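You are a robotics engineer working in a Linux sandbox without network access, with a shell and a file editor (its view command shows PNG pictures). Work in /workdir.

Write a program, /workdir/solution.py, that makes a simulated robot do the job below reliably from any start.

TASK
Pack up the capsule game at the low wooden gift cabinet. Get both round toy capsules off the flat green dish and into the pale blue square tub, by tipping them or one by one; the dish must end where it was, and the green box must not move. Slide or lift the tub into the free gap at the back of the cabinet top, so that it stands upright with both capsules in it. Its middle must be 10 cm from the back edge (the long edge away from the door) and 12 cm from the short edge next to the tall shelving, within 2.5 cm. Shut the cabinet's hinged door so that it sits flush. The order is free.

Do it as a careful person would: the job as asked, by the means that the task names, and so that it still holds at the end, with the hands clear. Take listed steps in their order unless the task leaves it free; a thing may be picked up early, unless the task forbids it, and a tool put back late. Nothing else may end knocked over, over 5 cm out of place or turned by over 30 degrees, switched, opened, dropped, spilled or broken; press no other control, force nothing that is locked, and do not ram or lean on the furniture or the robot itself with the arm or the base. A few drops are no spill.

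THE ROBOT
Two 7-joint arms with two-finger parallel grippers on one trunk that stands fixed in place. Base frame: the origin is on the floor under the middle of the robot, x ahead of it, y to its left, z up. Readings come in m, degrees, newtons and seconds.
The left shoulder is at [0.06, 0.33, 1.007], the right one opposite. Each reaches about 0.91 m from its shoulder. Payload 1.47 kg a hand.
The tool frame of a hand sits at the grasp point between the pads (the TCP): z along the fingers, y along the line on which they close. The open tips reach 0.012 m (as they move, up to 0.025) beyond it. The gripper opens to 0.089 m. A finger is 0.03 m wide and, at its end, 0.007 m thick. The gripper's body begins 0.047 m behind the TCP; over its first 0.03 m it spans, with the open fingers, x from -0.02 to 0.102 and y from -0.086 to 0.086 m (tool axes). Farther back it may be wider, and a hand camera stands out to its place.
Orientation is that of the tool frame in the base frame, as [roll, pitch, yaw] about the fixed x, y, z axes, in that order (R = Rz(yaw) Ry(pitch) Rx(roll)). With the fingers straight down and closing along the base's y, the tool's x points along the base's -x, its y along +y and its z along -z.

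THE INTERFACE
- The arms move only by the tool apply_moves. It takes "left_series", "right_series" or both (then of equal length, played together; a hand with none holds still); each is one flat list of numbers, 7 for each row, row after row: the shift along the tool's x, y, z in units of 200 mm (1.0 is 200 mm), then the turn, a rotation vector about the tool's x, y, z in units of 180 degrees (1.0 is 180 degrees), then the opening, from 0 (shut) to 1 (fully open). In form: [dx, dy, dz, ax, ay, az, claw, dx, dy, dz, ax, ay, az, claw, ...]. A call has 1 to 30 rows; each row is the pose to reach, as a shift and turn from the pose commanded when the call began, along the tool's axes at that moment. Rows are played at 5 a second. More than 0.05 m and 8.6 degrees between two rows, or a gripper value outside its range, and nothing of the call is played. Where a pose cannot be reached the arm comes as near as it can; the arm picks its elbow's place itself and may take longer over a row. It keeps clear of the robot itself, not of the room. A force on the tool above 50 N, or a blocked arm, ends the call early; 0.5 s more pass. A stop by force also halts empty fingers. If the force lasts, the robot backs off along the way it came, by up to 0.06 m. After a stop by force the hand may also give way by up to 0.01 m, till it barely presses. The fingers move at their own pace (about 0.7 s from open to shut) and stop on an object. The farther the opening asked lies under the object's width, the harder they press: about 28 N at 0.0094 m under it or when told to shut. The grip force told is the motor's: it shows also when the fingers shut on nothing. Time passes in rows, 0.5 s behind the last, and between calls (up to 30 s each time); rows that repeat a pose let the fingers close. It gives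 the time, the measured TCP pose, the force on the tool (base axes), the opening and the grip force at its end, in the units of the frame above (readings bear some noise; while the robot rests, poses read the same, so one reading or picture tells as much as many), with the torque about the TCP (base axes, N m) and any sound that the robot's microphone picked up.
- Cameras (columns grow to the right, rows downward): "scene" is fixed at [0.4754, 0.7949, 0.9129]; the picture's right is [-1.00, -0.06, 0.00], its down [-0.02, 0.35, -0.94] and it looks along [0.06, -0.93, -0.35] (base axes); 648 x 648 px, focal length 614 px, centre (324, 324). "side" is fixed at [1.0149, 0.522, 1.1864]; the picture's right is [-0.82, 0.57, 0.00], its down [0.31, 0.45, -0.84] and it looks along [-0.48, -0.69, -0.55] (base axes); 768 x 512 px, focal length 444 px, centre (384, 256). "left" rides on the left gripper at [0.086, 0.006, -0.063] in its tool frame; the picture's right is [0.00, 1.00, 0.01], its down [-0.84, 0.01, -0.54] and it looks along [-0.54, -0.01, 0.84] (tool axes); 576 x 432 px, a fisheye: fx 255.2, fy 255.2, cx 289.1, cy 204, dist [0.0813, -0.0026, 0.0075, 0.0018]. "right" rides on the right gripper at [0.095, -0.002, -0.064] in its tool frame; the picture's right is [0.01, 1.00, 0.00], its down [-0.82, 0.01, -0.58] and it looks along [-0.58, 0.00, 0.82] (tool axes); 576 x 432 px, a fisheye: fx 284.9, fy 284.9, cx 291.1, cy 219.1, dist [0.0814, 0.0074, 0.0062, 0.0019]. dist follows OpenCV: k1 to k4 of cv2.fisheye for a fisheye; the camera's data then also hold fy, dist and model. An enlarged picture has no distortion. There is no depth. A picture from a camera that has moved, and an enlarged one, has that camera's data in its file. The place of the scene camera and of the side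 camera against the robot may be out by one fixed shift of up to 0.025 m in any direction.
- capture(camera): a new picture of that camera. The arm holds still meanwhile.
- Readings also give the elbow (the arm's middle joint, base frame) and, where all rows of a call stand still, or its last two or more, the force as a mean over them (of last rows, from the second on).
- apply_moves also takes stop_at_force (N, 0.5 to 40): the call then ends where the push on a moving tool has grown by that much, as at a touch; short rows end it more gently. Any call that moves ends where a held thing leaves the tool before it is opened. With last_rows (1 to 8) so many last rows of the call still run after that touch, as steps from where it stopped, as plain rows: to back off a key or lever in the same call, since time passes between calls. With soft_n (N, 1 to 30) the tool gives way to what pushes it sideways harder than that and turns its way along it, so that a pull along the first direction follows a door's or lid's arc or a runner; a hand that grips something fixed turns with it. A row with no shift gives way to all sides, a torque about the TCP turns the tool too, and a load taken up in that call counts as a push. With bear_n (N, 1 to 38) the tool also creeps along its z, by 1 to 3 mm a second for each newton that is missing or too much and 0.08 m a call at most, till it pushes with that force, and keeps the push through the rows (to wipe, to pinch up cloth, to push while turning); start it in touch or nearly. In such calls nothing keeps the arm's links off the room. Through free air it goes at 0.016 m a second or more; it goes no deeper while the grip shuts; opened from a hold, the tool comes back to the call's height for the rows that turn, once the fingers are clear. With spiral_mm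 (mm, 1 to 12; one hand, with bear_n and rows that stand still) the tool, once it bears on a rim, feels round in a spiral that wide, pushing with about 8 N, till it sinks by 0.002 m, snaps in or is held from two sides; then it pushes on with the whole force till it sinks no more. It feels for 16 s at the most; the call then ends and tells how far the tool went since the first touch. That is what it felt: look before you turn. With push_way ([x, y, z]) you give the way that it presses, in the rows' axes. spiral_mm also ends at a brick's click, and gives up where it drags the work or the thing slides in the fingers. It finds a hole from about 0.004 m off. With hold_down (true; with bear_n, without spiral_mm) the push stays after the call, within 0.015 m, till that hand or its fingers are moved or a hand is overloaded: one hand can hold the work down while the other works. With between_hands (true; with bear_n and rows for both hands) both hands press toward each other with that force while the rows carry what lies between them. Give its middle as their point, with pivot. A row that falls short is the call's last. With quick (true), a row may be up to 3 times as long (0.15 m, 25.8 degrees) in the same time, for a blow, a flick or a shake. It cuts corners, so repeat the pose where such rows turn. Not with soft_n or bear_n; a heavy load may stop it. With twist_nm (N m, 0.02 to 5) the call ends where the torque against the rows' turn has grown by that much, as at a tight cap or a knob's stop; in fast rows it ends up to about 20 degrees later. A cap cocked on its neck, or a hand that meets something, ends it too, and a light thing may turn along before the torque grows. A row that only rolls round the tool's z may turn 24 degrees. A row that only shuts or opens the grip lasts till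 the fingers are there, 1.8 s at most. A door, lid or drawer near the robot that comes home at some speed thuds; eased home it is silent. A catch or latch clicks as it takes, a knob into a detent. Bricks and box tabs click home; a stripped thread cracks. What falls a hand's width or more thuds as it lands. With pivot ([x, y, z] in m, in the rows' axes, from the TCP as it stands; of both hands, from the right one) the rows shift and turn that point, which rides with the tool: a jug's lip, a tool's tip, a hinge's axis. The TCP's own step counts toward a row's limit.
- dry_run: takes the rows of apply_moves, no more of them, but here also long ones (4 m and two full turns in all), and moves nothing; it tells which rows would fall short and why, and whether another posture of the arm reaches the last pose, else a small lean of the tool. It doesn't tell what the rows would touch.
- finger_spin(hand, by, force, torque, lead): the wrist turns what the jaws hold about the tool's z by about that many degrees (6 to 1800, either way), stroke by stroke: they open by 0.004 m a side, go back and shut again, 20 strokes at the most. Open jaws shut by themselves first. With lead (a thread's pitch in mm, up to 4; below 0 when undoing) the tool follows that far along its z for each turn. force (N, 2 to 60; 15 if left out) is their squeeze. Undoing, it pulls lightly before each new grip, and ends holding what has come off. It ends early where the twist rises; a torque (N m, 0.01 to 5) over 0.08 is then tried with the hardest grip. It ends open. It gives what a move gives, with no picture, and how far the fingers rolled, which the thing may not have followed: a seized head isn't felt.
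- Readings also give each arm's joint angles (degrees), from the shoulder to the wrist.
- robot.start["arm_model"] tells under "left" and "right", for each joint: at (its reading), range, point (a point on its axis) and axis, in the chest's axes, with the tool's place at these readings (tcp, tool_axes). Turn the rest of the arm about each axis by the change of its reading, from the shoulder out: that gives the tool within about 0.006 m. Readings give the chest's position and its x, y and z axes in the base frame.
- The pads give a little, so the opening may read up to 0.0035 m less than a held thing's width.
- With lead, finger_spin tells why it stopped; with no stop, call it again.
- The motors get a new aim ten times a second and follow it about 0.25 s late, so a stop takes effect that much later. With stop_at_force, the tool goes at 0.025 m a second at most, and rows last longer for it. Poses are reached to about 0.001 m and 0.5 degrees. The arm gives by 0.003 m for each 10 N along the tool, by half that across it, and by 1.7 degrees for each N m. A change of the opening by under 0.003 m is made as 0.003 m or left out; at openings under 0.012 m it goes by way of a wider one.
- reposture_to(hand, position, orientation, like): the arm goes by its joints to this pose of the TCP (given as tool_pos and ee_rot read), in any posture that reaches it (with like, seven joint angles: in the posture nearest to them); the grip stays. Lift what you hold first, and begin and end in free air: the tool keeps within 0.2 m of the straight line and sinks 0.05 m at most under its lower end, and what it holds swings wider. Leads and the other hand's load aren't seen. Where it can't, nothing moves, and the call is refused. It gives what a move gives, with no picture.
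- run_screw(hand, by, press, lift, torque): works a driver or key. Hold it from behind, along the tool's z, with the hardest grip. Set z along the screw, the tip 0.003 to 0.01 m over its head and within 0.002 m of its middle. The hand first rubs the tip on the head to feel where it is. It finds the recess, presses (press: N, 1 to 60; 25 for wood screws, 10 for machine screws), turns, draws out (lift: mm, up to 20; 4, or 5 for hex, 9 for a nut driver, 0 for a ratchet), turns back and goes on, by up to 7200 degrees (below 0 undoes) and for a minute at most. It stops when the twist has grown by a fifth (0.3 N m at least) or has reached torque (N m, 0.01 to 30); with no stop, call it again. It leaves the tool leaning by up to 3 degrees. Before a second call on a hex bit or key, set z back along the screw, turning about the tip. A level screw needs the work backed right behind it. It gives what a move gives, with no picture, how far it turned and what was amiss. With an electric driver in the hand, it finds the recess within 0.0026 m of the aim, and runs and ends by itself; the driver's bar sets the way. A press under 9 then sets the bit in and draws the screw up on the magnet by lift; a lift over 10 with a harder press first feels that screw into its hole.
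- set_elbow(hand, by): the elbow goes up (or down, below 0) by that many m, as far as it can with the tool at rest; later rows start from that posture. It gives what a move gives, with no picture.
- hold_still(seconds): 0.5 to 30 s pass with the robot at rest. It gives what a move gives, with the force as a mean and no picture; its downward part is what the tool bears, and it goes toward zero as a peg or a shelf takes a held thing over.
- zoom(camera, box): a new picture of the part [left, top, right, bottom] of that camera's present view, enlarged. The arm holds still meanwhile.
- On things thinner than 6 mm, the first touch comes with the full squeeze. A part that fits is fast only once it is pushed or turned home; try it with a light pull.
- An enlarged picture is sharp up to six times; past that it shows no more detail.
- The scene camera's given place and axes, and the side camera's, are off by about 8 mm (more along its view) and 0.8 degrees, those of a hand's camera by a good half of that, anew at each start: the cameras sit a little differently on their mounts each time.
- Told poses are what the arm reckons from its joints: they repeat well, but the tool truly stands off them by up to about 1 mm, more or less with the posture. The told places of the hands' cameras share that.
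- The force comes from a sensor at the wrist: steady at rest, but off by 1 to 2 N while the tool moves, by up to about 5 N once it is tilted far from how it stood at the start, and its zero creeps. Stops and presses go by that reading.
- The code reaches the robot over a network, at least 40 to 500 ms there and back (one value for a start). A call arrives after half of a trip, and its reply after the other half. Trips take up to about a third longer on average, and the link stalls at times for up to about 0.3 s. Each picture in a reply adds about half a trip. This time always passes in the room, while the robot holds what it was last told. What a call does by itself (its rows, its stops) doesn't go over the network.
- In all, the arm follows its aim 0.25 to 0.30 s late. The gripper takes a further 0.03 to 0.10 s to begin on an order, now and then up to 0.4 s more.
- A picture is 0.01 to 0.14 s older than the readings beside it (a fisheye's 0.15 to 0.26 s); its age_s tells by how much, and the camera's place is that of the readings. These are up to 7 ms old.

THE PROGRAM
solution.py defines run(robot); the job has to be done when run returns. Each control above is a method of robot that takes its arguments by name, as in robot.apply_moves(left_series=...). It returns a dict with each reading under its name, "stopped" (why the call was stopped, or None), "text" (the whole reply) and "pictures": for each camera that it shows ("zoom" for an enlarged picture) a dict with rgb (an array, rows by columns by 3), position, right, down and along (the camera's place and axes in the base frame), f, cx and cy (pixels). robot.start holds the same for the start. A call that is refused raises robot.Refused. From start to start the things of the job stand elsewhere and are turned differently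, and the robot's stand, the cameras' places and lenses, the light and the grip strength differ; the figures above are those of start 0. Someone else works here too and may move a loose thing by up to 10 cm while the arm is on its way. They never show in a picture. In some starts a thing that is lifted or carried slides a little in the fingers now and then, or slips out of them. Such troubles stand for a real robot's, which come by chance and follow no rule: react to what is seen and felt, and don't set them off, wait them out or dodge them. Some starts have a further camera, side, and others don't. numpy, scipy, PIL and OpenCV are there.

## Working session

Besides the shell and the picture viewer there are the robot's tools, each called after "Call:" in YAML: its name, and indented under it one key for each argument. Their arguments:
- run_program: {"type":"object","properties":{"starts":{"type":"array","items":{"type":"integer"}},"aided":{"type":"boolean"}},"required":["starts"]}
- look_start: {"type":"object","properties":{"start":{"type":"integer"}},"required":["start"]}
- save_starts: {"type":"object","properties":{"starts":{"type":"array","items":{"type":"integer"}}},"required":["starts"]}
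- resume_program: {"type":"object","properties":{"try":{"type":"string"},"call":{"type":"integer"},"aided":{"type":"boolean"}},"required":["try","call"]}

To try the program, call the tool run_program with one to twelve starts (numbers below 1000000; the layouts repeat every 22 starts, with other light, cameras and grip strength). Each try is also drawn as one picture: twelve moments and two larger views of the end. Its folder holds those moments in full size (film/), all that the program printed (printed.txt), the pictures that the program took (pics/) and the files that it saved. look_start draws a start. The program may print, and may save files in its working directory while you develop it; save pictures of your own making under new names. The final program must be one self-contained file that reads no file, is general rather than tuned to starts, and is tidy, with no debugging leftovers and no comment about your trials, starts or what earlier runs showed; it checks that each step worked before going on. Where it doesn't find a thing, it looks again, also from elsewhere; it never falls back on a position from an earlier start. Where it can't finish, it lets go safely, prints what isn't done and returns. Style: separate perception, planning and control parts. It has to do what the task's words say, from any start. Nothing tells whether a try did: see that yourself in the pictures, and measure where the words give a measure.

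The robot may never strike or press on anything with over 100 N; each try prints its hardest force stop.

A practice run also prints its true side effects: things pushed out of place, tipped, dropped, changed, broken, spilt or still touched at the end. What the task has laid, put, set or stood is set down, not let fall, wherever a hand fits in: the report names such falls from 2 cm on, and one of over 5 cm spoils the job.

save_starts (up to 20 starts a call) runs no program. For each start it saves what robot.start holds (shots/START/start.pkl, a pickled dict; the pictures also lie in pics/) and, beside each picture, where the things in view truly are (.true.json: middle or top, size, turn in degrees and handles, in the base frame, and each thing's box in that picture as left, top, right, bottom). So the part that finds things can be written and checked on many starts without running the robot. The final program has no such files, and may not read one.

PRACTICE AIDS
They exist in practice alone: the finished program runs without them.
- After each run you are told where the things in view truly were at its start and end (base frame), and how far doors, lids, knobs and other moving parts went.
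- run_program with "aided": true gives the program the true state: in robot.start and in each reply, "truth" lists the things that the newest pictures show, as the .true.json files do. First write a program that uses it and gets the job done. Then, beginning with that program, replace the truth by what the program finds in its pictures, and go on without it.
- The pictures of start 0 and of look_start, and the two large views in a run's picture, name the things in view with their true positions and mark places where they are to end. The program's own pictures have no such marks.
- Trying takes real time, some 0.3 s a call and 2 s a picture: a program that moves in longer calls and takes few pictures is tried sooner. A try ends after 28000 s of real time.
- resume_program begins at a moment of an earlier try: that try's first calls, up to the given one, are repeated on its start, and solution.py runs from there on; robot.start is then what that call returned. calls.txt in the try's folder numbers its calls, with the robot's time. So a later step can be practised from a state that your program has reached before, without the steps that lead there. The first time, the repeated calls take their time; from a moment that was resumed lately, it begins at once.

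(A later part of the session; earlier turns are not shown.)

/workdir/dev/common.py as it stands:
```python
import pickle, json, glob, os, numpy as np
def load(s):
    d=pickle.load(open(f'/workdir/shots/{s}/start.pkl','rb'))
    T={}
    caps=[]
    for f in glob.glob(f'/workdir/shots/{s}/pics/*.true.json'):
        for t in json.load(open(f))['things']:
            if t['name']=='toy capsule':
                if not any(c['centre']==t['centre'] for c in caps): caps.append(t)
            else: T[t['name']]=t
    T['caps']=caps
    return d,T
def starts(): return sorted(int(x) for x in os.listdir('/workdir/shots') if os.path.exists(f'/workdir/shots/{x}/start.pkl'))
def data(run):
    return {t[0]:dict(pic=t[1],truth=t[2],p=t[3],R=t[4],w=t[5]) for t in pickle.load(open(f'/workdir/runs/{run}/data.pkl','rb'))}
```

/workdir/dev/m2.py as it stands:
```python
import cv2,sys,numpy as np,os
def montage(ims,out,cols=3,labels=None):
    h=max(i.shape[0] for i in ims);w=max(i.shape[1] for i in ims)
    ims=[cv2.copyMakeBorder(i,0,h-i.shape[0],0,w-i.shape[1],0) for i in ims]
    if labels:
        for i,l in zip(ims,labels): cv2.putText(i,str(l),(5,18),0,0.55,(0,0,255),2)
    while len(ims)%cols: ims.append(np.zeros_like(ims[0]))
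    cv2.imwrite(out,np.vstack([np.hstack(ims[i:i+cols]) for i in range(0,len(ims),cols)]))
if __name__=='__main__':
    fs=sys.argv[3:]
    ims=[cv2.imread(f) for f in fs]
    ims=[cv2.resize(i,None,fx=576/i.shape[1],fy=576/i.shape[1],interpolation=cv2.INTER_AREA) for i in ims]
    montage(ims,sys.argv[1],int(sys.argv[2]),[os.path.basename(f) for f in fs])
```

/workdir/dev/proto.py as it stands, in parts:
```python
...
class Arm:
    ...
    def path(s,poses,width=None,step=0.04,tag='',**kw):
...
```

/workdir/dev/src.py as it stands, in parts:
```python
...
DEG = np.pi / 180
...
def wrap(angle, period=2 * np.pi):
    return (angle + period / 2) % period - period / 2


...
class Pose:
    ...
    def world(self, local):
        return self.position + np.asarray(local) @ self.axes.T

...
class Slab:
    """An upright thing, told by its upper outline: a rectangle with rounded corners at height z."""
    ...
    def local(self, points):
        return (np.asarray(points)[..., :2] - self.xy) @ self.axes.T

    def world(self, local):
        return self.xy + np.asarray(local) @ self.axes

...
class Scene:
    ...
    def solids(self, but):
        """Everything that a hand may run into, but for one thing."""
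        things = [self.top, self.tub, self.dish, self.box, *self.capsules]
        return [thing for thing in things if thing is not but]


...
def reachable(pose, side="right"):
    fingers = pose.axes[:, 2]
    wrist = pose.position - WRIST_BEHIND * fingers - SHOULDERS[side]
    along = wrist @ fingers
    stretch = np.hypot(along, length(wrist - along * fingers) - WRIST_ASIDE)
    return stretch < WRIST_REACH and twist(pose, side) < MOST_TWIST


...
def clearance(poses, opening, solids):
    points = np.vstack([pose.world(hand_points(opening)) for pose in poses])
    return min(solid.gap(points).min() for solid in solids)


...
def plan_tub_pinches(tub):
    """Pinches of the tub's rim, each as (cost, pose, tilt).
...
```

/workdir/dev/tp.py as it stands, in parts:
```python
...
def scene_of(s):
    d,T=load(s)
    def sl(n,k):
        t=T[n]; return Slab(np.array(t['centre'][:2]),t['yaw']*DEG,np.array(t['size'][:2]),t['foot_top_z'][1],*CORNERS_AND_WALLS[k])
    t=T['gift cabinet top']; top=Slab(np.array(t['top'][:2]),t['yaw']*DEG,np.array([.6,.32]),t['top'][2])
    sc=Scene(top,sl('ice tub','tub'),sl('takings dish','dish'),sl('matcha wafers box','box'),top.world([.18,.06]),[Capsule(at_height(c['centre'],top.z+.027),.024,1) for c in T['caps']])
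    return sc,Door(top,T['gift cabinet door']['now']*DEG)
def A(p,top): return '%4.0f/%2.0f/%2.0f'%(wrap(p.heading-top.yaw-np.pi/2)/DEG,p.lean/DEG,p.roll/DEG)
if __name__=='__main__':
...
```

```bash
cd /workdir/dev && python3 - <<'E'
s=open('tp.py').read()
s=s.replace('''    d,T=load(s)
''','''    d,T=load(s)
    if os.path.exists(f'/workdir/runs/004_start{s}'):
        D=data(f'004_start{s}'); T={t['name']:t for k in ('v4','v3','v2','v1') for t in D[k]['truth']}; T['caps']=[t for t in D['v4']['truth'] if t['name']=='toy capsule']
    if 'matcha wafers box' not in T:
        t=T['gift cabinet top']; top=Slab(np.array(t['top'][:2]),t['yaw']*DEG,np.array([.6,.32]),t['top'][2])
        T['matcha wafers box']=dict(centre=top.world([top.local(T['ice tub']['centre'])[0]-.19,-.06]),yaw=t['yaw'],size=[.17,.05],foot_top_z=[0,top.z+.12])
''')
open('tp.py','w').write(s)
E
python3 tp.py
```

```text
0 touch [0.24 0.06] 0 | tub    2/ 0/ 7 [-0.   -0.06] [0.11 0.04] | pick   90/ 0 12 pl    0/ 0 [ 0 -3] | pick    0/ 0 18 pl    0/ 9 [0 3] | l1 0.4s
1 touch [0.24 0.05] 6 | tub   -3/36/ 7 [-0.    0.06] [0.05 0.07] | pick   90/ 0 12 pl    0/ 6 [ 0 -3] | pick   20/ 0 18 pl    0/18 [0 3] | l1 0.4s
2 touch [0.18 0.08] 0 | tub   79/12/-7 [-0.06  0.  ] [-0.01  0.01] | pick   90/ 0 12 pl    0/ 0 [ 0 -3] | pick   90/ 0 12 pl    0/ 0 [0 3] | l1 0.3s
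3 touch [0.21 0.08] 3 | tub    0/ 6/ 7 [0.   0.06] [0.14 0.05] | pick   40/ 0 18 pl    0/ 0 [ 0 -3] | pick   30/ 0 18 pl    0/ 9 [0 3] | l1 0.4s
4 touch [0.21 0.06] 0 | tub   14/ 6/ 7 [-0.06 -0.  ] [0.09 0.04] | pick   90/ 0 12 pl    0/ 0 [ 0 -3] | pick   30/ 0 18 pl    0/ 9 [0 3] | l1 0.4s
5 touch [0.24 0.08] 6 | tub   19/24/ 7 [0.06 0.  ] [0.08 0.05] | pick   90/ 0 12 pl    0/ 3 [ 0 -3] | pick   40/ 0 18 pl    0/15 [0 3] | l1 0.4s
7 touch [0.24 0.08] 0 | tub    4/12/ 7 [-0.06  0.  ] [0.08 0.06] | pick   90/ 0 12 pl    0/ 0 [ 0 -3] | pick   30/ 0 18 pl    0/ 6 [0 3] | l1 0.4s
8 touch [0.21 0.08] 0 | tub    0/ 0/ 7 [0.   0.06] [0.12 0.06] | pick   90/ 0 12 pl    0/ 0 [ 0 -3] | pick   30/ 0 18 pl    0/ 0 [0 3] | l1 0.4s
9 touch [0.24 0.05] 6 | tub    9/36/ 7 [0.06 0.  ] [0.03 0.06] | pick   90/ 0 12 pl    0/ 6 [ 0 -3] | pick   90/ 0 12 pl    0/21 [0 3] | l1 0.3s
10 touch [0.21 0.08] 0 | tub   -0/ 0/ 7 [0.   0.06] [0.13 0.05] | pick   90/ 0 12 pl    0/ 0 [ 0 -3] | pick   30/ 0 18 pl    0/ 3 [0 3] | l1 0.4s
11 touch [0.21 0.08] 0 | tub   79/18/-7 [ 0.06 -0.  ] [-0.02 -0.01] | pick   90/ 0 12 pl    0/ 0 [ 0 -3] | pick   90/ 0 12 pl    0/ 6 [0 3] | l1 0.3s
12 touch [0.24 0.08] 3 | tub   90/ 6/-7 [0.06 0.  ] [ 0.05 -0.01] | pick   90/ 0 12 pl    0/ 0 [ 0 -3] | pick   90/ 0 12 pl    0/12 [0 3] | l1 0.3s
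13 touch [0.24 0.06] 0 | tub  -12/ 6/ 7 [ 0.06 -0.  ] [0.12 0.05] | pick   90/ 0 12 pl    0/ 0 [ 0 -3] | pick   90/ 0 12 pl    0/12 [0 3] | l1 0.3s
14 touch [0.21 0.08] 0 | tub   90/18/-7 [0.06 0.  ] [-0.02 -0.01] | pick   90/ 0 12 pl    0/ 0 [ 0 -3] | pick   40/ 0 18 pl    0/ 6 [0 3] | l1 0.4s
15 touch [0.24 0.08] 21 | tub   -7/24/ 7 [-0.    0.06] [0.14 0.06] | pick   30/ 0 18 pl    0/12 [ 0 -3] | pick   20/ 0 18 pl    0/30 [0 3] | l1 0.4s
16 touch [0.24 0.08] 6 | tub   90/36/-7 [0.06 0.  ] [-0.02 -0.01] | pick   40/ 0 18 pl    0/ 3 [ 0 -3] | pick   90/ 0 12 pl    0/15 [0 3] | l1 0.4s
17 'takings dish'
18 touch [0.21 0.06] 0 | tub   13/ 0/ 7 [-0.06  0.  ] [0.12 0.05] | pick   90/ 0 12 pl    0/ 0 [ 0 -3] | pick   90/ 0 12 pl    0/ 3 [0 3] | l1 0.4s
19 touch [0.18 0.08] 0 | tub    7/ 0/ 7 [-0.06 -0.  ] [0.12 0.05] | pick   90/ 0 12 pl    0/ 0 [ 0 -3] | pick   10/ 0 18 pl    0/ 0 [0 3] | l1 0.4s
20 touch [0.21 0.06] 0 | tub   90/ 6/-7 [0.06 0.  ] [-0.02 -0.01] | pick   90/ 0 12 pl    0/ 0 [ 0 -3] | pick   40/ 0 18 pl    0/ 6 [0 3] | l1 0.3s
21 touch [0.24 0.06] 0 | tub   -0/ 6/ 7 [-0.    0.06] [0.13 0.05] | pick   90/ 0 12 pl    0/ 0 [ 0 -3] | pick   90/ 0 12 pl    0/ 9 [0 3] | l1 0.3s
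22 touch [0.24 0.06] 0 | tub    2/ 0/ 7 [-0.   -0.06] [0.11 0.04] | pick   90/ 0 12 pl    0/ 0 [ 0 -3] | pick    0/ 0 18 pl    0/ 9 [0 3] | l1 0.4s
23 touch [0.24 0.05] 6 | tub   -3/36/ 7 [-0.    0.06] [0.05 0.07] | pick   90/ 0 12 pl    0/ 6 [ 0 -3] | pick   20/ 0 18 pl    0/18 [0 3] | l1 0.4s
24 touch [0.18 0.08] 0 | tub   79/12/-7 [-0.06  0.  ] [-0.01  0.01] | pick   90/ 0 12 pl    0/ 0 [ 0 -3] | pick   90/ 0 12 pl    0/ 0 [0 3] | l1 0.3s
25 touch [0.21 0.08] 3 | tub    0/ 6/ 7 [0.   0.06] [0.14 0.05] | pick   40/ 0 18 pl    0/ 0 [ 0 -3] | pick   30/ 0 18 pl    0/ 9 [0 3] | l1 0.4s
26 touch [0.21 0.06] 0 | tub   14/ 6/ 7 [-0.06 -0.  ] [0.09 0.04] | pick   90/ 0 12 pl    0/ 0 [ 0 -3] | pick   30/ 0 18 pl    0/ 9 [0 3] | l1 0.4s
27 'takings dish'
29 touch [0.24 0.08] 0 | tub    4/12/ 7 [-0.06  0.  ] [0.08 0.06] | pick   90/ 0 12 pl    0/ 0 [ 0 -3] | pick   30/ 0 18 pl    0/ 6 [0 3] | l1 0.4s
30 touch [0.21 0.08] 0 | tub    0/ 0/ 7 [0.   0.06] [0.12 0.06] | pick   90/ 0 12 pl    0/ 0 [ 0 -3] | pick   30/ 0 18 pl    0/ 0 [0 3] | l1 0.4s
31 touch [0.24 0.05] 6 | tub    9/36/ 7 [0.06 0.  ] [0.03 0.06] | pick   90/ 0 12 pl    0/ 6 [ 0 -3] | pick   90/ 0 12 pl    0/21 [0 3] | l1 0.3s
32 touch [0.21 0.08] 0 | tub   -0/ 0/ 7 [0.   0.06] [0.13 0.05] | pick   90/ 0 12 pl    0/ 0 [ 0 -3] | pick   30/ 0 18 pl    0/ 3 [0 3] | l1 0.4s
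33 touch [0.21 0.08] 0 | tub   79/18/-7 [ 0.06 -0.  ] [-0.02 -0.01] | pick   90/ 0 12 pl    0/ 0 [ 0 -3] | pick   90/ 0 12 pl    0/ 6 [0 3] | l1 0.3s
34 touch [0.24 0.08] 3 | tub   90/ 6/-7 [0.06 0.  ] [ 0.05 -0.01] | pick   90/ 0 12 pl    0/ 0 [ 0 -3] | pick   90/ 0 12 pl    0/12 [0 3] | l1 0.3s
35 'takings dish'
36 touch [0.21 0.08] 0 | tub   90/18/-7 [0.06 0.  ] [-0.02 -0.01] | pick   90/ 0 12 pl    0/ 0 [ 0 -3] | pick   40/ 0 18 pl    0/ 6 [0 3] | l1 0.4s
37 touch [0.24 0.08] 21 | tub   -7/24/ 7 [-0.    0.06] [0.14 0.06] | pick   30/ 0 18 pl    0/12 [ 0 -3] | pick   20/ 0 18 pl    0/30 [0 3] | l1 0.4s
38 touch [0.24 0.08] 6 | tub   90/36/-7 [0.06 0.  ] [-0.02 -0.01] | pick   40/ 0 18 pl    0/ 3 [ 0 -3] | pick   90/ 0 12 pl    0/15 [0 3] | l1 0.4s
39 touch [0.21 0.06] 0 | tub    2/24/ 7 [-0.   -0.06] [0.03 0.07] | pick   90/ 0 12 pl    0/ 0 [ 0 -3] | pick   90/ 0 12 pl    0/ 9 [0 3] | l1 0.3s
```

```bash
cd /workdir/dev && python3 - <<'E'
from tp import *
for s in (2,14,16):
    sc,_=scene_of(s); top=sc.top
    print(s,top.local(sc.tub.xy),top.local(sc.dish.xy),top.local(sc.box.xy),[top.local(c.centre) for c in sc.capsules])
    for c,p,t in plan_tub_pinches(sc.tub):
        if t==0 and p.lean==0 and abs(wrap(p.heading-top.yaw-np.pi/2))<0.5: print('  ',A(p,top),reachable(p),[round(clearance([p],0.04,[x]),3) for x in sc.solids(sc.tub)])
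E
```

```text
2 [-0.047 -0.05 ] [ 0.142 -0.09 ] [-0.234 -0.062] [array([ 0.176, -0.089]), array([ 0.106, -0.09 ])]
    -11/ 0/-7 False [np.float64(0.04), np.float64(0.103), np.float64(-0.01), np.float64(0.207), np.float64(0.147)]
    -11/ 0/-7 False [np.float64(0.04), np.float64(0.103), np.float64(-0.023), np.float64(0.207), np.float64(0.147)]
    -11/ 0/ 7 True [np.float64(0.04), np.float64(0.022), np.float64(0.081), np.float64(0.082), np.float64(0.049)]
    -11/ 0/ 7 True [np.float64(0.04), np.float64(0.026), np.float64(0.076), np.float64(0.082), np.float64(0.049)]
14 [-0.041 -0.07 ] [ 0.149 -0.088] [-0.231 -0.06 ] [array([ 0.192, -0.071]), array([ 0.114, -0.089])]
      0/ 0/ 7 True [np.float64(0.04), np.float64(0.024), np.float64(0.087), np.float64(0.086), np.float64(0.046)]
      0/ 0/ 7 True [np.float64(0.04), np.float64(0.024), np.float64(0.087), np.float64(0.086), np.float64(0.045)]
      0/ 0/-7 False [np.float64(0.04), np.float64(0.104), np.float64(-0.017), np.float64(0.212), np.float64(0.144)]
      0/ 0/-7 False [np.float64(0.04), np.float64(0.104), np.float64(-0.017), np.float64(0.212), np.float64(0.144)]
16 [-0.043 -0.07 ] [ 0.147 -0.09 ] [-0.233 -0.06 ] [array([ 0.19 , -0.107]), array([ 0.103, -0.091])]
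      0/ 0/ 7 True [np.float64(0.04), np.float64(0.024), np.float64(0.087), np.float64(0.088), np.float64(0.037)]
      0/ 0/ 7 True [np.float64(0.04), np.float64(0.024), np.float64(0.087), np.float64(0.087), np.float64(0.037)]
      0/ 0/-7 False [np.float64(0.04), np.float64(0.104), np.float64(-0.017), np.float64(0.213), np.float64(0.137)]
      0/ 0/-7 False [np.float64(0.04), np.float64(0.104), np.float64(-0.017), np.float64(0.213), np.float64(0.137)]
```

Call:
run_program:
  starts: [0,2,15]
  aided: true

```text
start 0: the program ran to its end; ended at 216 s after 97 calls; force stops 0; side effects: none; picture: runs/005_start0/film.png
truly, at the start (base frame, m): toy capsule middle [0.397, -0.741, 0.65], turned -112.0 degrees; ice tub middle [0.57, -0.63, 0.657], turned -50.0 degrees; toy capsule middle [0.462, -0.708, 0.65], turned 128.0 degrees; gift cabinet top top [0.68, -0.651, 0.622], turned -142.0 degrees; gift cabinet door middle [0.627, -0.081, 0.318], turned to 93.9 degrees (shut 0.0, open 105.0); takings dish middle [0.435, -0.73, 0.632], turned -142.0 degrees
truly, at the end (base frame, m): toy capsule middle [0.598, -0.832, 0.65], turned -114.0 degrees; ice tub middle [0.578, -0.809, 0.657], turned -52.0 degrees; toy capsule middle [0.564, -0.789, 0.65], turned 39.0 degrees; gift cabinet top top [0.68, -0.651, 0.622], turned -142.0 degrees; gift cabinet door middle [0.573, -0.518, 0.318], turned to -0.0 degrees (shut 0.0, open 105.0); matcha wafers box middle [0.747, -0.521, 0.682], turned -141.0 degrees
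truly, parts that move: gift cabinet door turns from 0 (shut) to 105 (open) degrees: 93.9 at the start, -0 to 93.9 on the way, -0 at the end
Done.

start 2: the program ran to its end; ended at 240 s after 105 calls; force stops 0; side effects: none; picture: runs/005_start2/film.png
truly, at the start (base frame, m): toy capsule middle [0.603, -0.409, 0.651], turned 133.0 degrees; ice tub middle [0.793, -0.285, 0.659], turned -58.0 degrees; toy capsule middle [0.654, -0.361, 0.651], turned 133.0 degrees; gift cabinet top top [0.793, -0.354, 0.624], turned -137.0 degrees; gift cabinet door middle [0.717, 0.229, 0.319], turned to 100.0 degrees (shut 0.0, open 105.0); bath salts pouch middle [0.568, -0.93, 0.874], turned -149.0 degrees; tissues box middle [0.528, -0.967, 1.084], turned -136.0 degrees; tissues box middle [0.528, -0.967, 1.144], turned -136.0 degrees; bath salts pouch middle [0.471, -1.061, 0.874], turned -120.0 degrees; bath salts pouch middle [0.324, -1.115, 0.874], turned -137.0 degrees
truly, at the end (base frame, m): toy capsule middle [0.722, -0.543, 0.651], turned 97.0 degrees; ice tub middle [0.703, -0.522, 0.659], turned -47.0 degrees; toy capsule middle [0.686, -0.504, 0.651], turned 43.0 degrees; gift cabinet top top [0.793, -0.354, 0.624], turned -137.0 degrees; gift cabinet door middle [0.675, -0.231, 0.319], turned to -0.0 degrees (shut 0.0, open 105.0); takings dish middle [0.628, -0.385, 0.634], turned -137.0 degrees
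truly, parts that move: gift cabinet door turns from 0 (shut) to 105 (open) degrees: 100 at the start, -0 to 100 on the way, -0 at the end
Setback: the capsule is no longer where it was.
Done.

start 15: the program ran to its end; ended at 225 s after 96 calls; force stops 0; side effects: none; picture: runs/005_start15/film.png
truly, at the start (base frame, m): toy capsule middle [0.617, -0.505, 0.646], turned -101.0 degrees; ice tub middle [0.798, -0.334, 0.654], turned 135.0 degrees; toy capsule middle [0.686, -0.461, 0.646], turned 162.0 degrees; gift cabinet top top [0.866, -0.356, 0.619], turned -128.0 degrees; gift cabinet door middle [0.668, 0.168, 0.314], turned to 89.7 degrees (shut 0.0, open 105.0); takings dish middle [0.654, -0.481, 0.629], turned -128.0 degrees
truly, at the end (base frame, m): toy capsule middle [0.825, -0.547, 0.645], turned -121.0 degrees; ice tub middle [0.804, -0.534, 0.654], turned 141.0 degrees; toy capsule middle [0.787, -0.52, 0.646], turned 127.0 degrees; gift cabinet top top [0.866, -0.356, 0.619], turned -128.0 degrees; gift cabinet door middle [0.731, -0.252, 0.314], turned to -0.0 degrees (shut 0.0, open 105.0); takings dish middle [0.654, -0.481, 0.629], turned -128.0 degrees
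truly, parts that move: gift cabinet door turns from 0 (shut) to 105 (open) degrees: 89.7 at the start, -0 to 89.7 on the way, -0 at the end
Done.
```

```bash
cd /workdir/runs && grep -v -E "^  " 005_start2/log.txt | sed -E 's/ +/ /g; s/SEE (top|tub|dish|box) .*ERR/\1/; s/SEE cap \[[^]]*\]/cap/; s/goal \[[^]]*\]//' | tr '\n' ';' | sed 's/PIC/\nPIC/g'; echo; grep -E "stop_at|STOP" 005_start2/log.txt | sed -E 's/ +/ /g' | cut -c1-210; for s in 0 15; do grep -E "ERR|mount|short|NONE" 005_start$s/log.txt | sed -E 's/ +/ /g; s/SEE (top|tub|dish|box) .*ERR/\1/; s/SEE cap \[[^]]*\]/cap/' | head -22 | tr '\n' ';'; echo; done
```

```text
PIC 0 100.0 cpu 0;
PIC 1 100.0 cpu 0;
PIC 2 100.0 cpu 1;top [ 0.4 -4.4 0.5 -1.9 -1.6 1. ];
PIC 3 100.0 cpu 1;
PIC 4 100.0 cpu 1;
PIC 5 100.0 cpu 1;top [ 0.8 -0.8 0.3 0.1 0.3 -6.6];share 0.044 0.2132;share 0.044 0.2133;mount [-0.858 -1.944 -1.638 -1.897 -7.074 6.942];top [ 0.8 -0.4 0.3 -0.1 0.2 0.3];tub [ 1.1 -0.8 -0.8 -1.6 -0.9 0.5];dish [ 1.7 -0.3 0.1 -1.2 -1.4 -1.2];box [ 0.6 -2. 0.3 -3.6 -0.4 3.8]; off 0.2523;
PIC 6 100.0 cpu 3;
PIC 7 100.0 cpu 3;tub [ 0.6 -0.6 -0.7 -1.6 -0.9 0.5];dish [ 1.8 -0. 0.2 -1.2 -1.4 -1.2];cap 0.0237 0.94 ERR [ 0.3 -0.8 0.3];cap 0.0222 0.85 ERR [-3.4 -3. 0.3];cap 0.0242 0.95 ERR [ 1.5 -0.3 0.3];cap 0.0241 0.81 ERR [ 1.2 -0.4 0.3]; off 0.2524;
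PIC 8 100.0 cpu 4;tub [ 0.4 -1.3 -0.4 -1.6 -0.9 0.5];
PIC 9 100.0 cpu 4;tub [ 1. -3. -1. -1.6 -0.9 -0.5];
PIC 10 100.0 cpu 5;
PIC 11 100.0 cpu 5;tub [ 0.8 -1.3 -0.1 -1.6 -0.9 0.5];dish [ 1.6 -0.2 0.2 -1.2 -1.4 -1.2];cap 0.0237 0.94 ERR [ 1.4 -0.4 0.3];cap 0.0237 0.8 ERR [0.8 0.9 0.3];cap 0.0242 0.95 ERR [ 0.9 -0.9 0.3];cap 0.024 0.81 ERR [1.2 0. 0.3]; off 0.0018;
PIC 12 100.0 cpu 6;cap 0.0242 0.92 ERR [ 0.4 -1.3 0.3];cap 0.0217 0.74 ERR [-3.8 -5.8 0.3];
PIC 13 100.0 cpu 8;tub [ 0.7 -2.2 -0.4 -1.6 -0.9 0.5];short -0.0003;
PIC 14 100.0 cpu 8;
PIC 15 100.0 cpu 8;tub [ 0.8 -1.3 0. -1.6 -0.9 0.5];dish [ 1.5 -0.1 0.2 -1.2 -1.4 -1.2];cap 0.024 0.94 ERR [ 0.9 -0.3 0.3];cap 0.0238 0.83 ERR [0.5 0.8 0.3];cap 0.0236 0.84 ERR [ 1.3 -0. 0.3];cap 0.0211 0.67 ERR [ 2.3 -5. 0.3]; off 0.0018;
PIC 16 100.0 cpu 10;cap 0.0241 0.86 ERR [ 1.8 -0.9 0.3];SETBACK the capsule is no longer where it was;
PIC 17 100.0 cpu 12;
PIC 18 100.0 cpu 12;tub [ 0.9 -1.6 -0.1 -1.6 -0.9 0.5];dish [ 1.5 -0.3 0.2 -1.2 -1.4 -1.2];cap 0.024 0.93 ERR [ 0.9 -0.9 0.3];cap 0.0235 0.74 ERR [1.3 1.6 0.3];cap 0.0243 0.81 ERR [ 2.1 -0.9 0.3];cap 0.0211 0.65 ERR [ 2.5 -4.1 0.3]; off 0.0021;
PIC 19 100.0 cpu 14;cap 0.0241 0.83 ERR [ 0.4 -1.1 0.3];cap 0.0231 0.7 ERR [-0.8 -1.3 0.3];
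PIC 20 100.0 cpu 16;tub [ 0.9 -2.1 -0.3 -1.6 -0.9 0.5];short -0.0001;
PIC 21 100.0 cpu 16;
PIC 22 100.0 cpu 16;tub [ 0.8 -1.3 -0. -1.6 -0.9 0.5];dish [ 1.7 -0.4 0.3 -1.2 -1.4 -1.2];cap 0.0241 0.93 ERR [ 1.3 -0. 0.3];cap 0.0242 0.88 ERR [ 0.9 -1.1 0.3];cap 0.0205 0.66 ERR [ 2.8 -4.9 0.3]; off 0.0018;
PIC 23 100.0 cpu 18;door 100.2 176.35;
PIC 24 35.9 cpu 18;door 36.4 223.15;
PIC 25 -0.0 cpu 18;door 0.2 336.45;
PIC 26 -0.0 cpu 18;
PIC 27 -0.0 cpu 18;tub [ 0.8 -1.3 0. -1.6 -0.9 0.5];dish [ 1.4 -0.4 0.3 -1.2 -1.4 -1.2];cap 0.0244 0.92 ERR [ 0.6 -0.4 0.3];cap 0.0245 0.88 ERR [ 1. -1.7 0.3];cap 0.0206 0.67 ERR [ 3.5 -4.1 0.3]; off 0.0018;
PIC 28 -0.0 cpu 19;door -0.0 371.5;
 36.0 r 30 [ 0.721 -0.539 0.65 ] [-18. -0. 0.] miss [ 0.8 0.2 46.9] F [-0.1 0.3 0.7] w 0.0 18.6 q [ -9. 76. -18. 52. 22. 55. -8.] {'stop_at_force': 4} stopped in row 17 (right hand): the force on the tool chang
 57.4 r 16 [ 0.762 -0.233 0.692] [31. 12. -7.] miss [0.4 0.7 0.9] F [-0.2 0.6 0.8] w 0.04 0.1 q [ 10. 61. -3. 75. 2. 31. -24.] {'stop_at_force': 4} 
 91.0 r 12 [ 0.654 -0.362 0.663] [43. 0. -0.] miss [-0.5 0.4 -0.7] F [0.1 0.4 0.1] w 0.0649 0.1 q [ 3. 52. -6. 94. 9. 34. -52.] {'stop_at_force': 4} 
 105.3 r 30 [ 0.686 -0.504 0.663] [-47. 0. 0.] miss [-0.4 0.2 2.7] F [-0.2 0.2 0.2] w 0.0475 24.3 q [ -0. 64. -22. 75. 27. 47. 17.] {'stop_at_force': 3} stopped in row 30 (right hand): the force on the tool cha
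 145.8 r 12 [ 0.65 -0.35 0.67] [-7. 0. 0.] miss [-0.7 0.6 0.4] F [-0.1 0.2 0.1] w 0.0649 0.0 q [ 18. 53. -22. 94. 30. 38. -13.] {'stop_at_force': 4} 
 158.8 r 30 [ 0.722 -0.543 0.67 ] [-47. 0. -0.] miss [-0.1 -0.4 0.4] F [-0.1 0.1 0.1] w 0.0473 23.3 q [ -4. 75. -29. 52. 33. 59. 17.] {'stop_at_force': 3} 
 159.9 r 1 [ 0.722 -0.543 0.669] [-47. 0. -0.] miss [ 0.3 -0.3 2.9] F [-0.3 0.1 0.7] w 0.0473 23.3 q [ -4. 75. -29. 52. 33. 59. 17.] {'stop_at_force': 3} stopped in row 1 (right hand): the force on the tool cha
 185.1 l 16 [0.678 0.427 0.61 ] [-0. -0. 0.] miss [0.3 0.2 0.3] F [-0.3 -0.1 0.2] w 0.0 18.5 q [-9. 64. -0. 80. 0. 36. -9.] {'stop_at_force': 6} 
 209.4 r 15 [ 0.397 -0.013 0.609] [-47. 5. -0.] miss [ 0.5 0.5 -0.1] F [-0.4 0.3 0.1] w 0.0 20.3 q [ 78. 52. -27. 120. 51. 21. 58.] {'stop_at_force': 6} 
 219.5 r 26 [ 0.519 -0.337 0.609] [-47. 19. 0.] miss [-14.3 17.7 -0.8] F [-0.9 1.2 -0.1] w 0.0 19.2 q [ 30. 52. -15. 127. 55. -8. 14.] {'stop_at_force': 10} stopped in row 23 (right hand): the force on the tool
top [ 4. 3.4 0.5 7.9 4.9 -18. ];top [ -1.7 -0.1 0.5 0.7 0.1 -10.9];mount [ 5.654 1.856 -12.057 -1.549 -1.5 -2.027];top [-1.6 0.4 0.5 0.3 -0.1 -0.9];tub [-2. 1. 0.3 -2.1 -2.3 0.4];dish [-1.3 0.4 0.3 -0.3 -1.1 -1.3];box [-0.1 0.8 0.2 0.1 0.1 -0.9];tub [-1.4 1.4 0.5 -2.1 -2.3 0.4];dish [-0.7 0.9 0.4 -0.3 -1.1 -1.3];cap 0.0238 0.94 ERR [-0.9 0.2 -1.9];cap 0.0237 0.87 ERR [-3.9 -1.6 -1.9];cap 0.024 0.95 ERR [ 0. 1.1 -1.9];cap 0.0235 0.84 ERR [-1. 1.7 -1.9];tub [-1.2 2.4 0.5 -2.1 -2.3 0.4];tub [-0.1 3.6 0.9 -2.1 -2.3 -0.6];tub [-1.6 1.5 0.4 -2.1 -2.3 0.4];dish [-1. 0.5 0.3 -0.3 -1.1 -1.3];cap 0.0243 0.94 ERR [-0.9 1.6 -1.9];cap 0.0242 0.96 ERR [-0.5 0.5 -1.9];cap 0.0241 0.85 ERR [-1.4 0.5 -1.9];cap 0.0242 0.93 ERR [-2.9 -1.4 -1.9];cap 0.0242 0.73 ERR [-4.7 -2.1 -1.9];
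top [-8.8 1.9 1. 1.3 3.5 9. ];top [ 0.8 -0.5 -0.1 0.7 -0.1 -9.6];mount [ 5.049 -3.046 14.448 9.412 -3.085 14.886];top [ 0.7 -0.1 -0.1 0.6 -0.1 -0.6];tub [ 1.2 -0. -0. -1.2 -1.9 -0.1];dish [ 0.3 -0.4 -0.1 -1.1 -1.1 0.1];box [ 1.6 -0.3 -0.2 3.3 1.8 -1.5];tub [ 0.9 0.1 0.1 -1.2 -1.9 -0.1];dish [ 0.3 -0.9 -0.1 -1.1 -1.1 0.1];cap 0.0245 0.95 ERR [ 0.5 -0.4 -0.6];cap 0.0231 0.72 ERR [ 0.2 0.5 -0.6];cap 0.0242 0.97 ERR [ 1.6 -0.3 -0.6];cap 0.0241 0.9 ERR [ 1. -0.6 -0.6];tub [ 0.3 1. 0. -1.2 -1.9 -0.1];tub [ 1.5 0.9 0. -1.2 -1.9 -0.1];tub [ 0.4 -0.5 -0.7 -1.2 -1.9 -0.1];dish [ 0.4 -0.7 -0.1 -1.1 -1.1 0.1];cap 0.0239 0.95 ERR [-0.2 0.9 -0.6];cap 0.0214 0.59 ERR [-1.5 3.6 -0.6];cap 0.0242 0.97 ERR [ 1.5 -0.6 -0.6];cap 0.0241 0.9 ERR [ 1.4 -0.1 -0.6];cap 0.0245 0.94 ERR [ 0.4 -0.8 -0.6];
```

View /workdir/runs/005_start2/film.png

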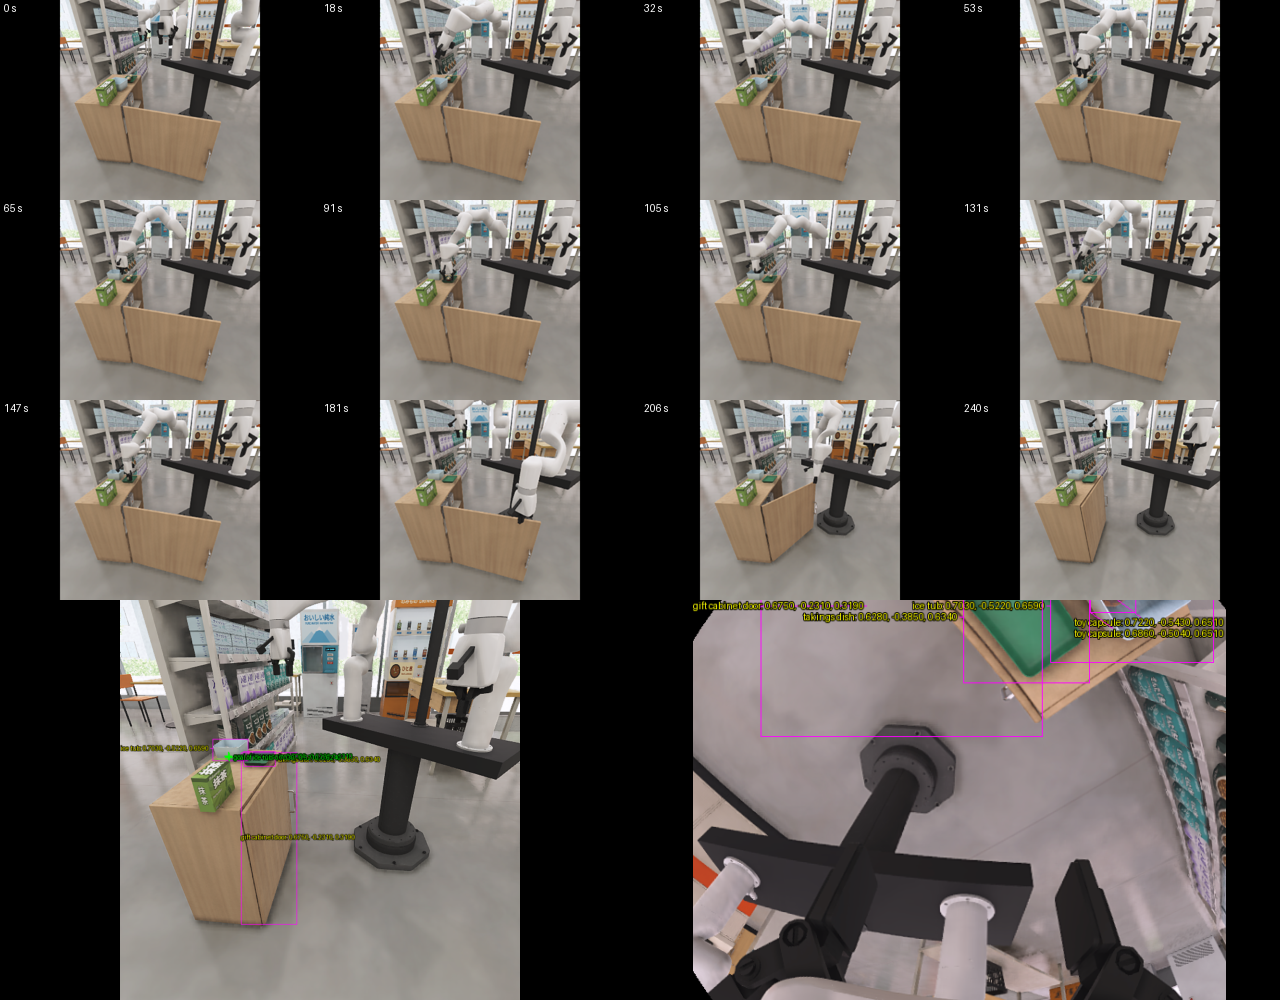

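```bash
cd /workdir/dev && cat > show.py <<'E'
import sys,pickle,numpy as np
from m2 import montage
ims=[];L=[]
for a in sys.argv[1:]:
    run,ks=a.split(':'); P=pickle.load(open(f'/workdir/runs/{run}/data.pkl','rb'))
    for k in ks.split(','): ims.append(np.ascontiguousarray(P[int(k)][0]['rgb'][...,::-1])); L.append(f'{run} {k}')
montage(ims,'/workdir/dev/a.png',min(3,len(ims)),L)
E
python3 show.py 005_start2:16,19,12 005_start0:16 005_start15:16,13
```

```text
(no output)
```

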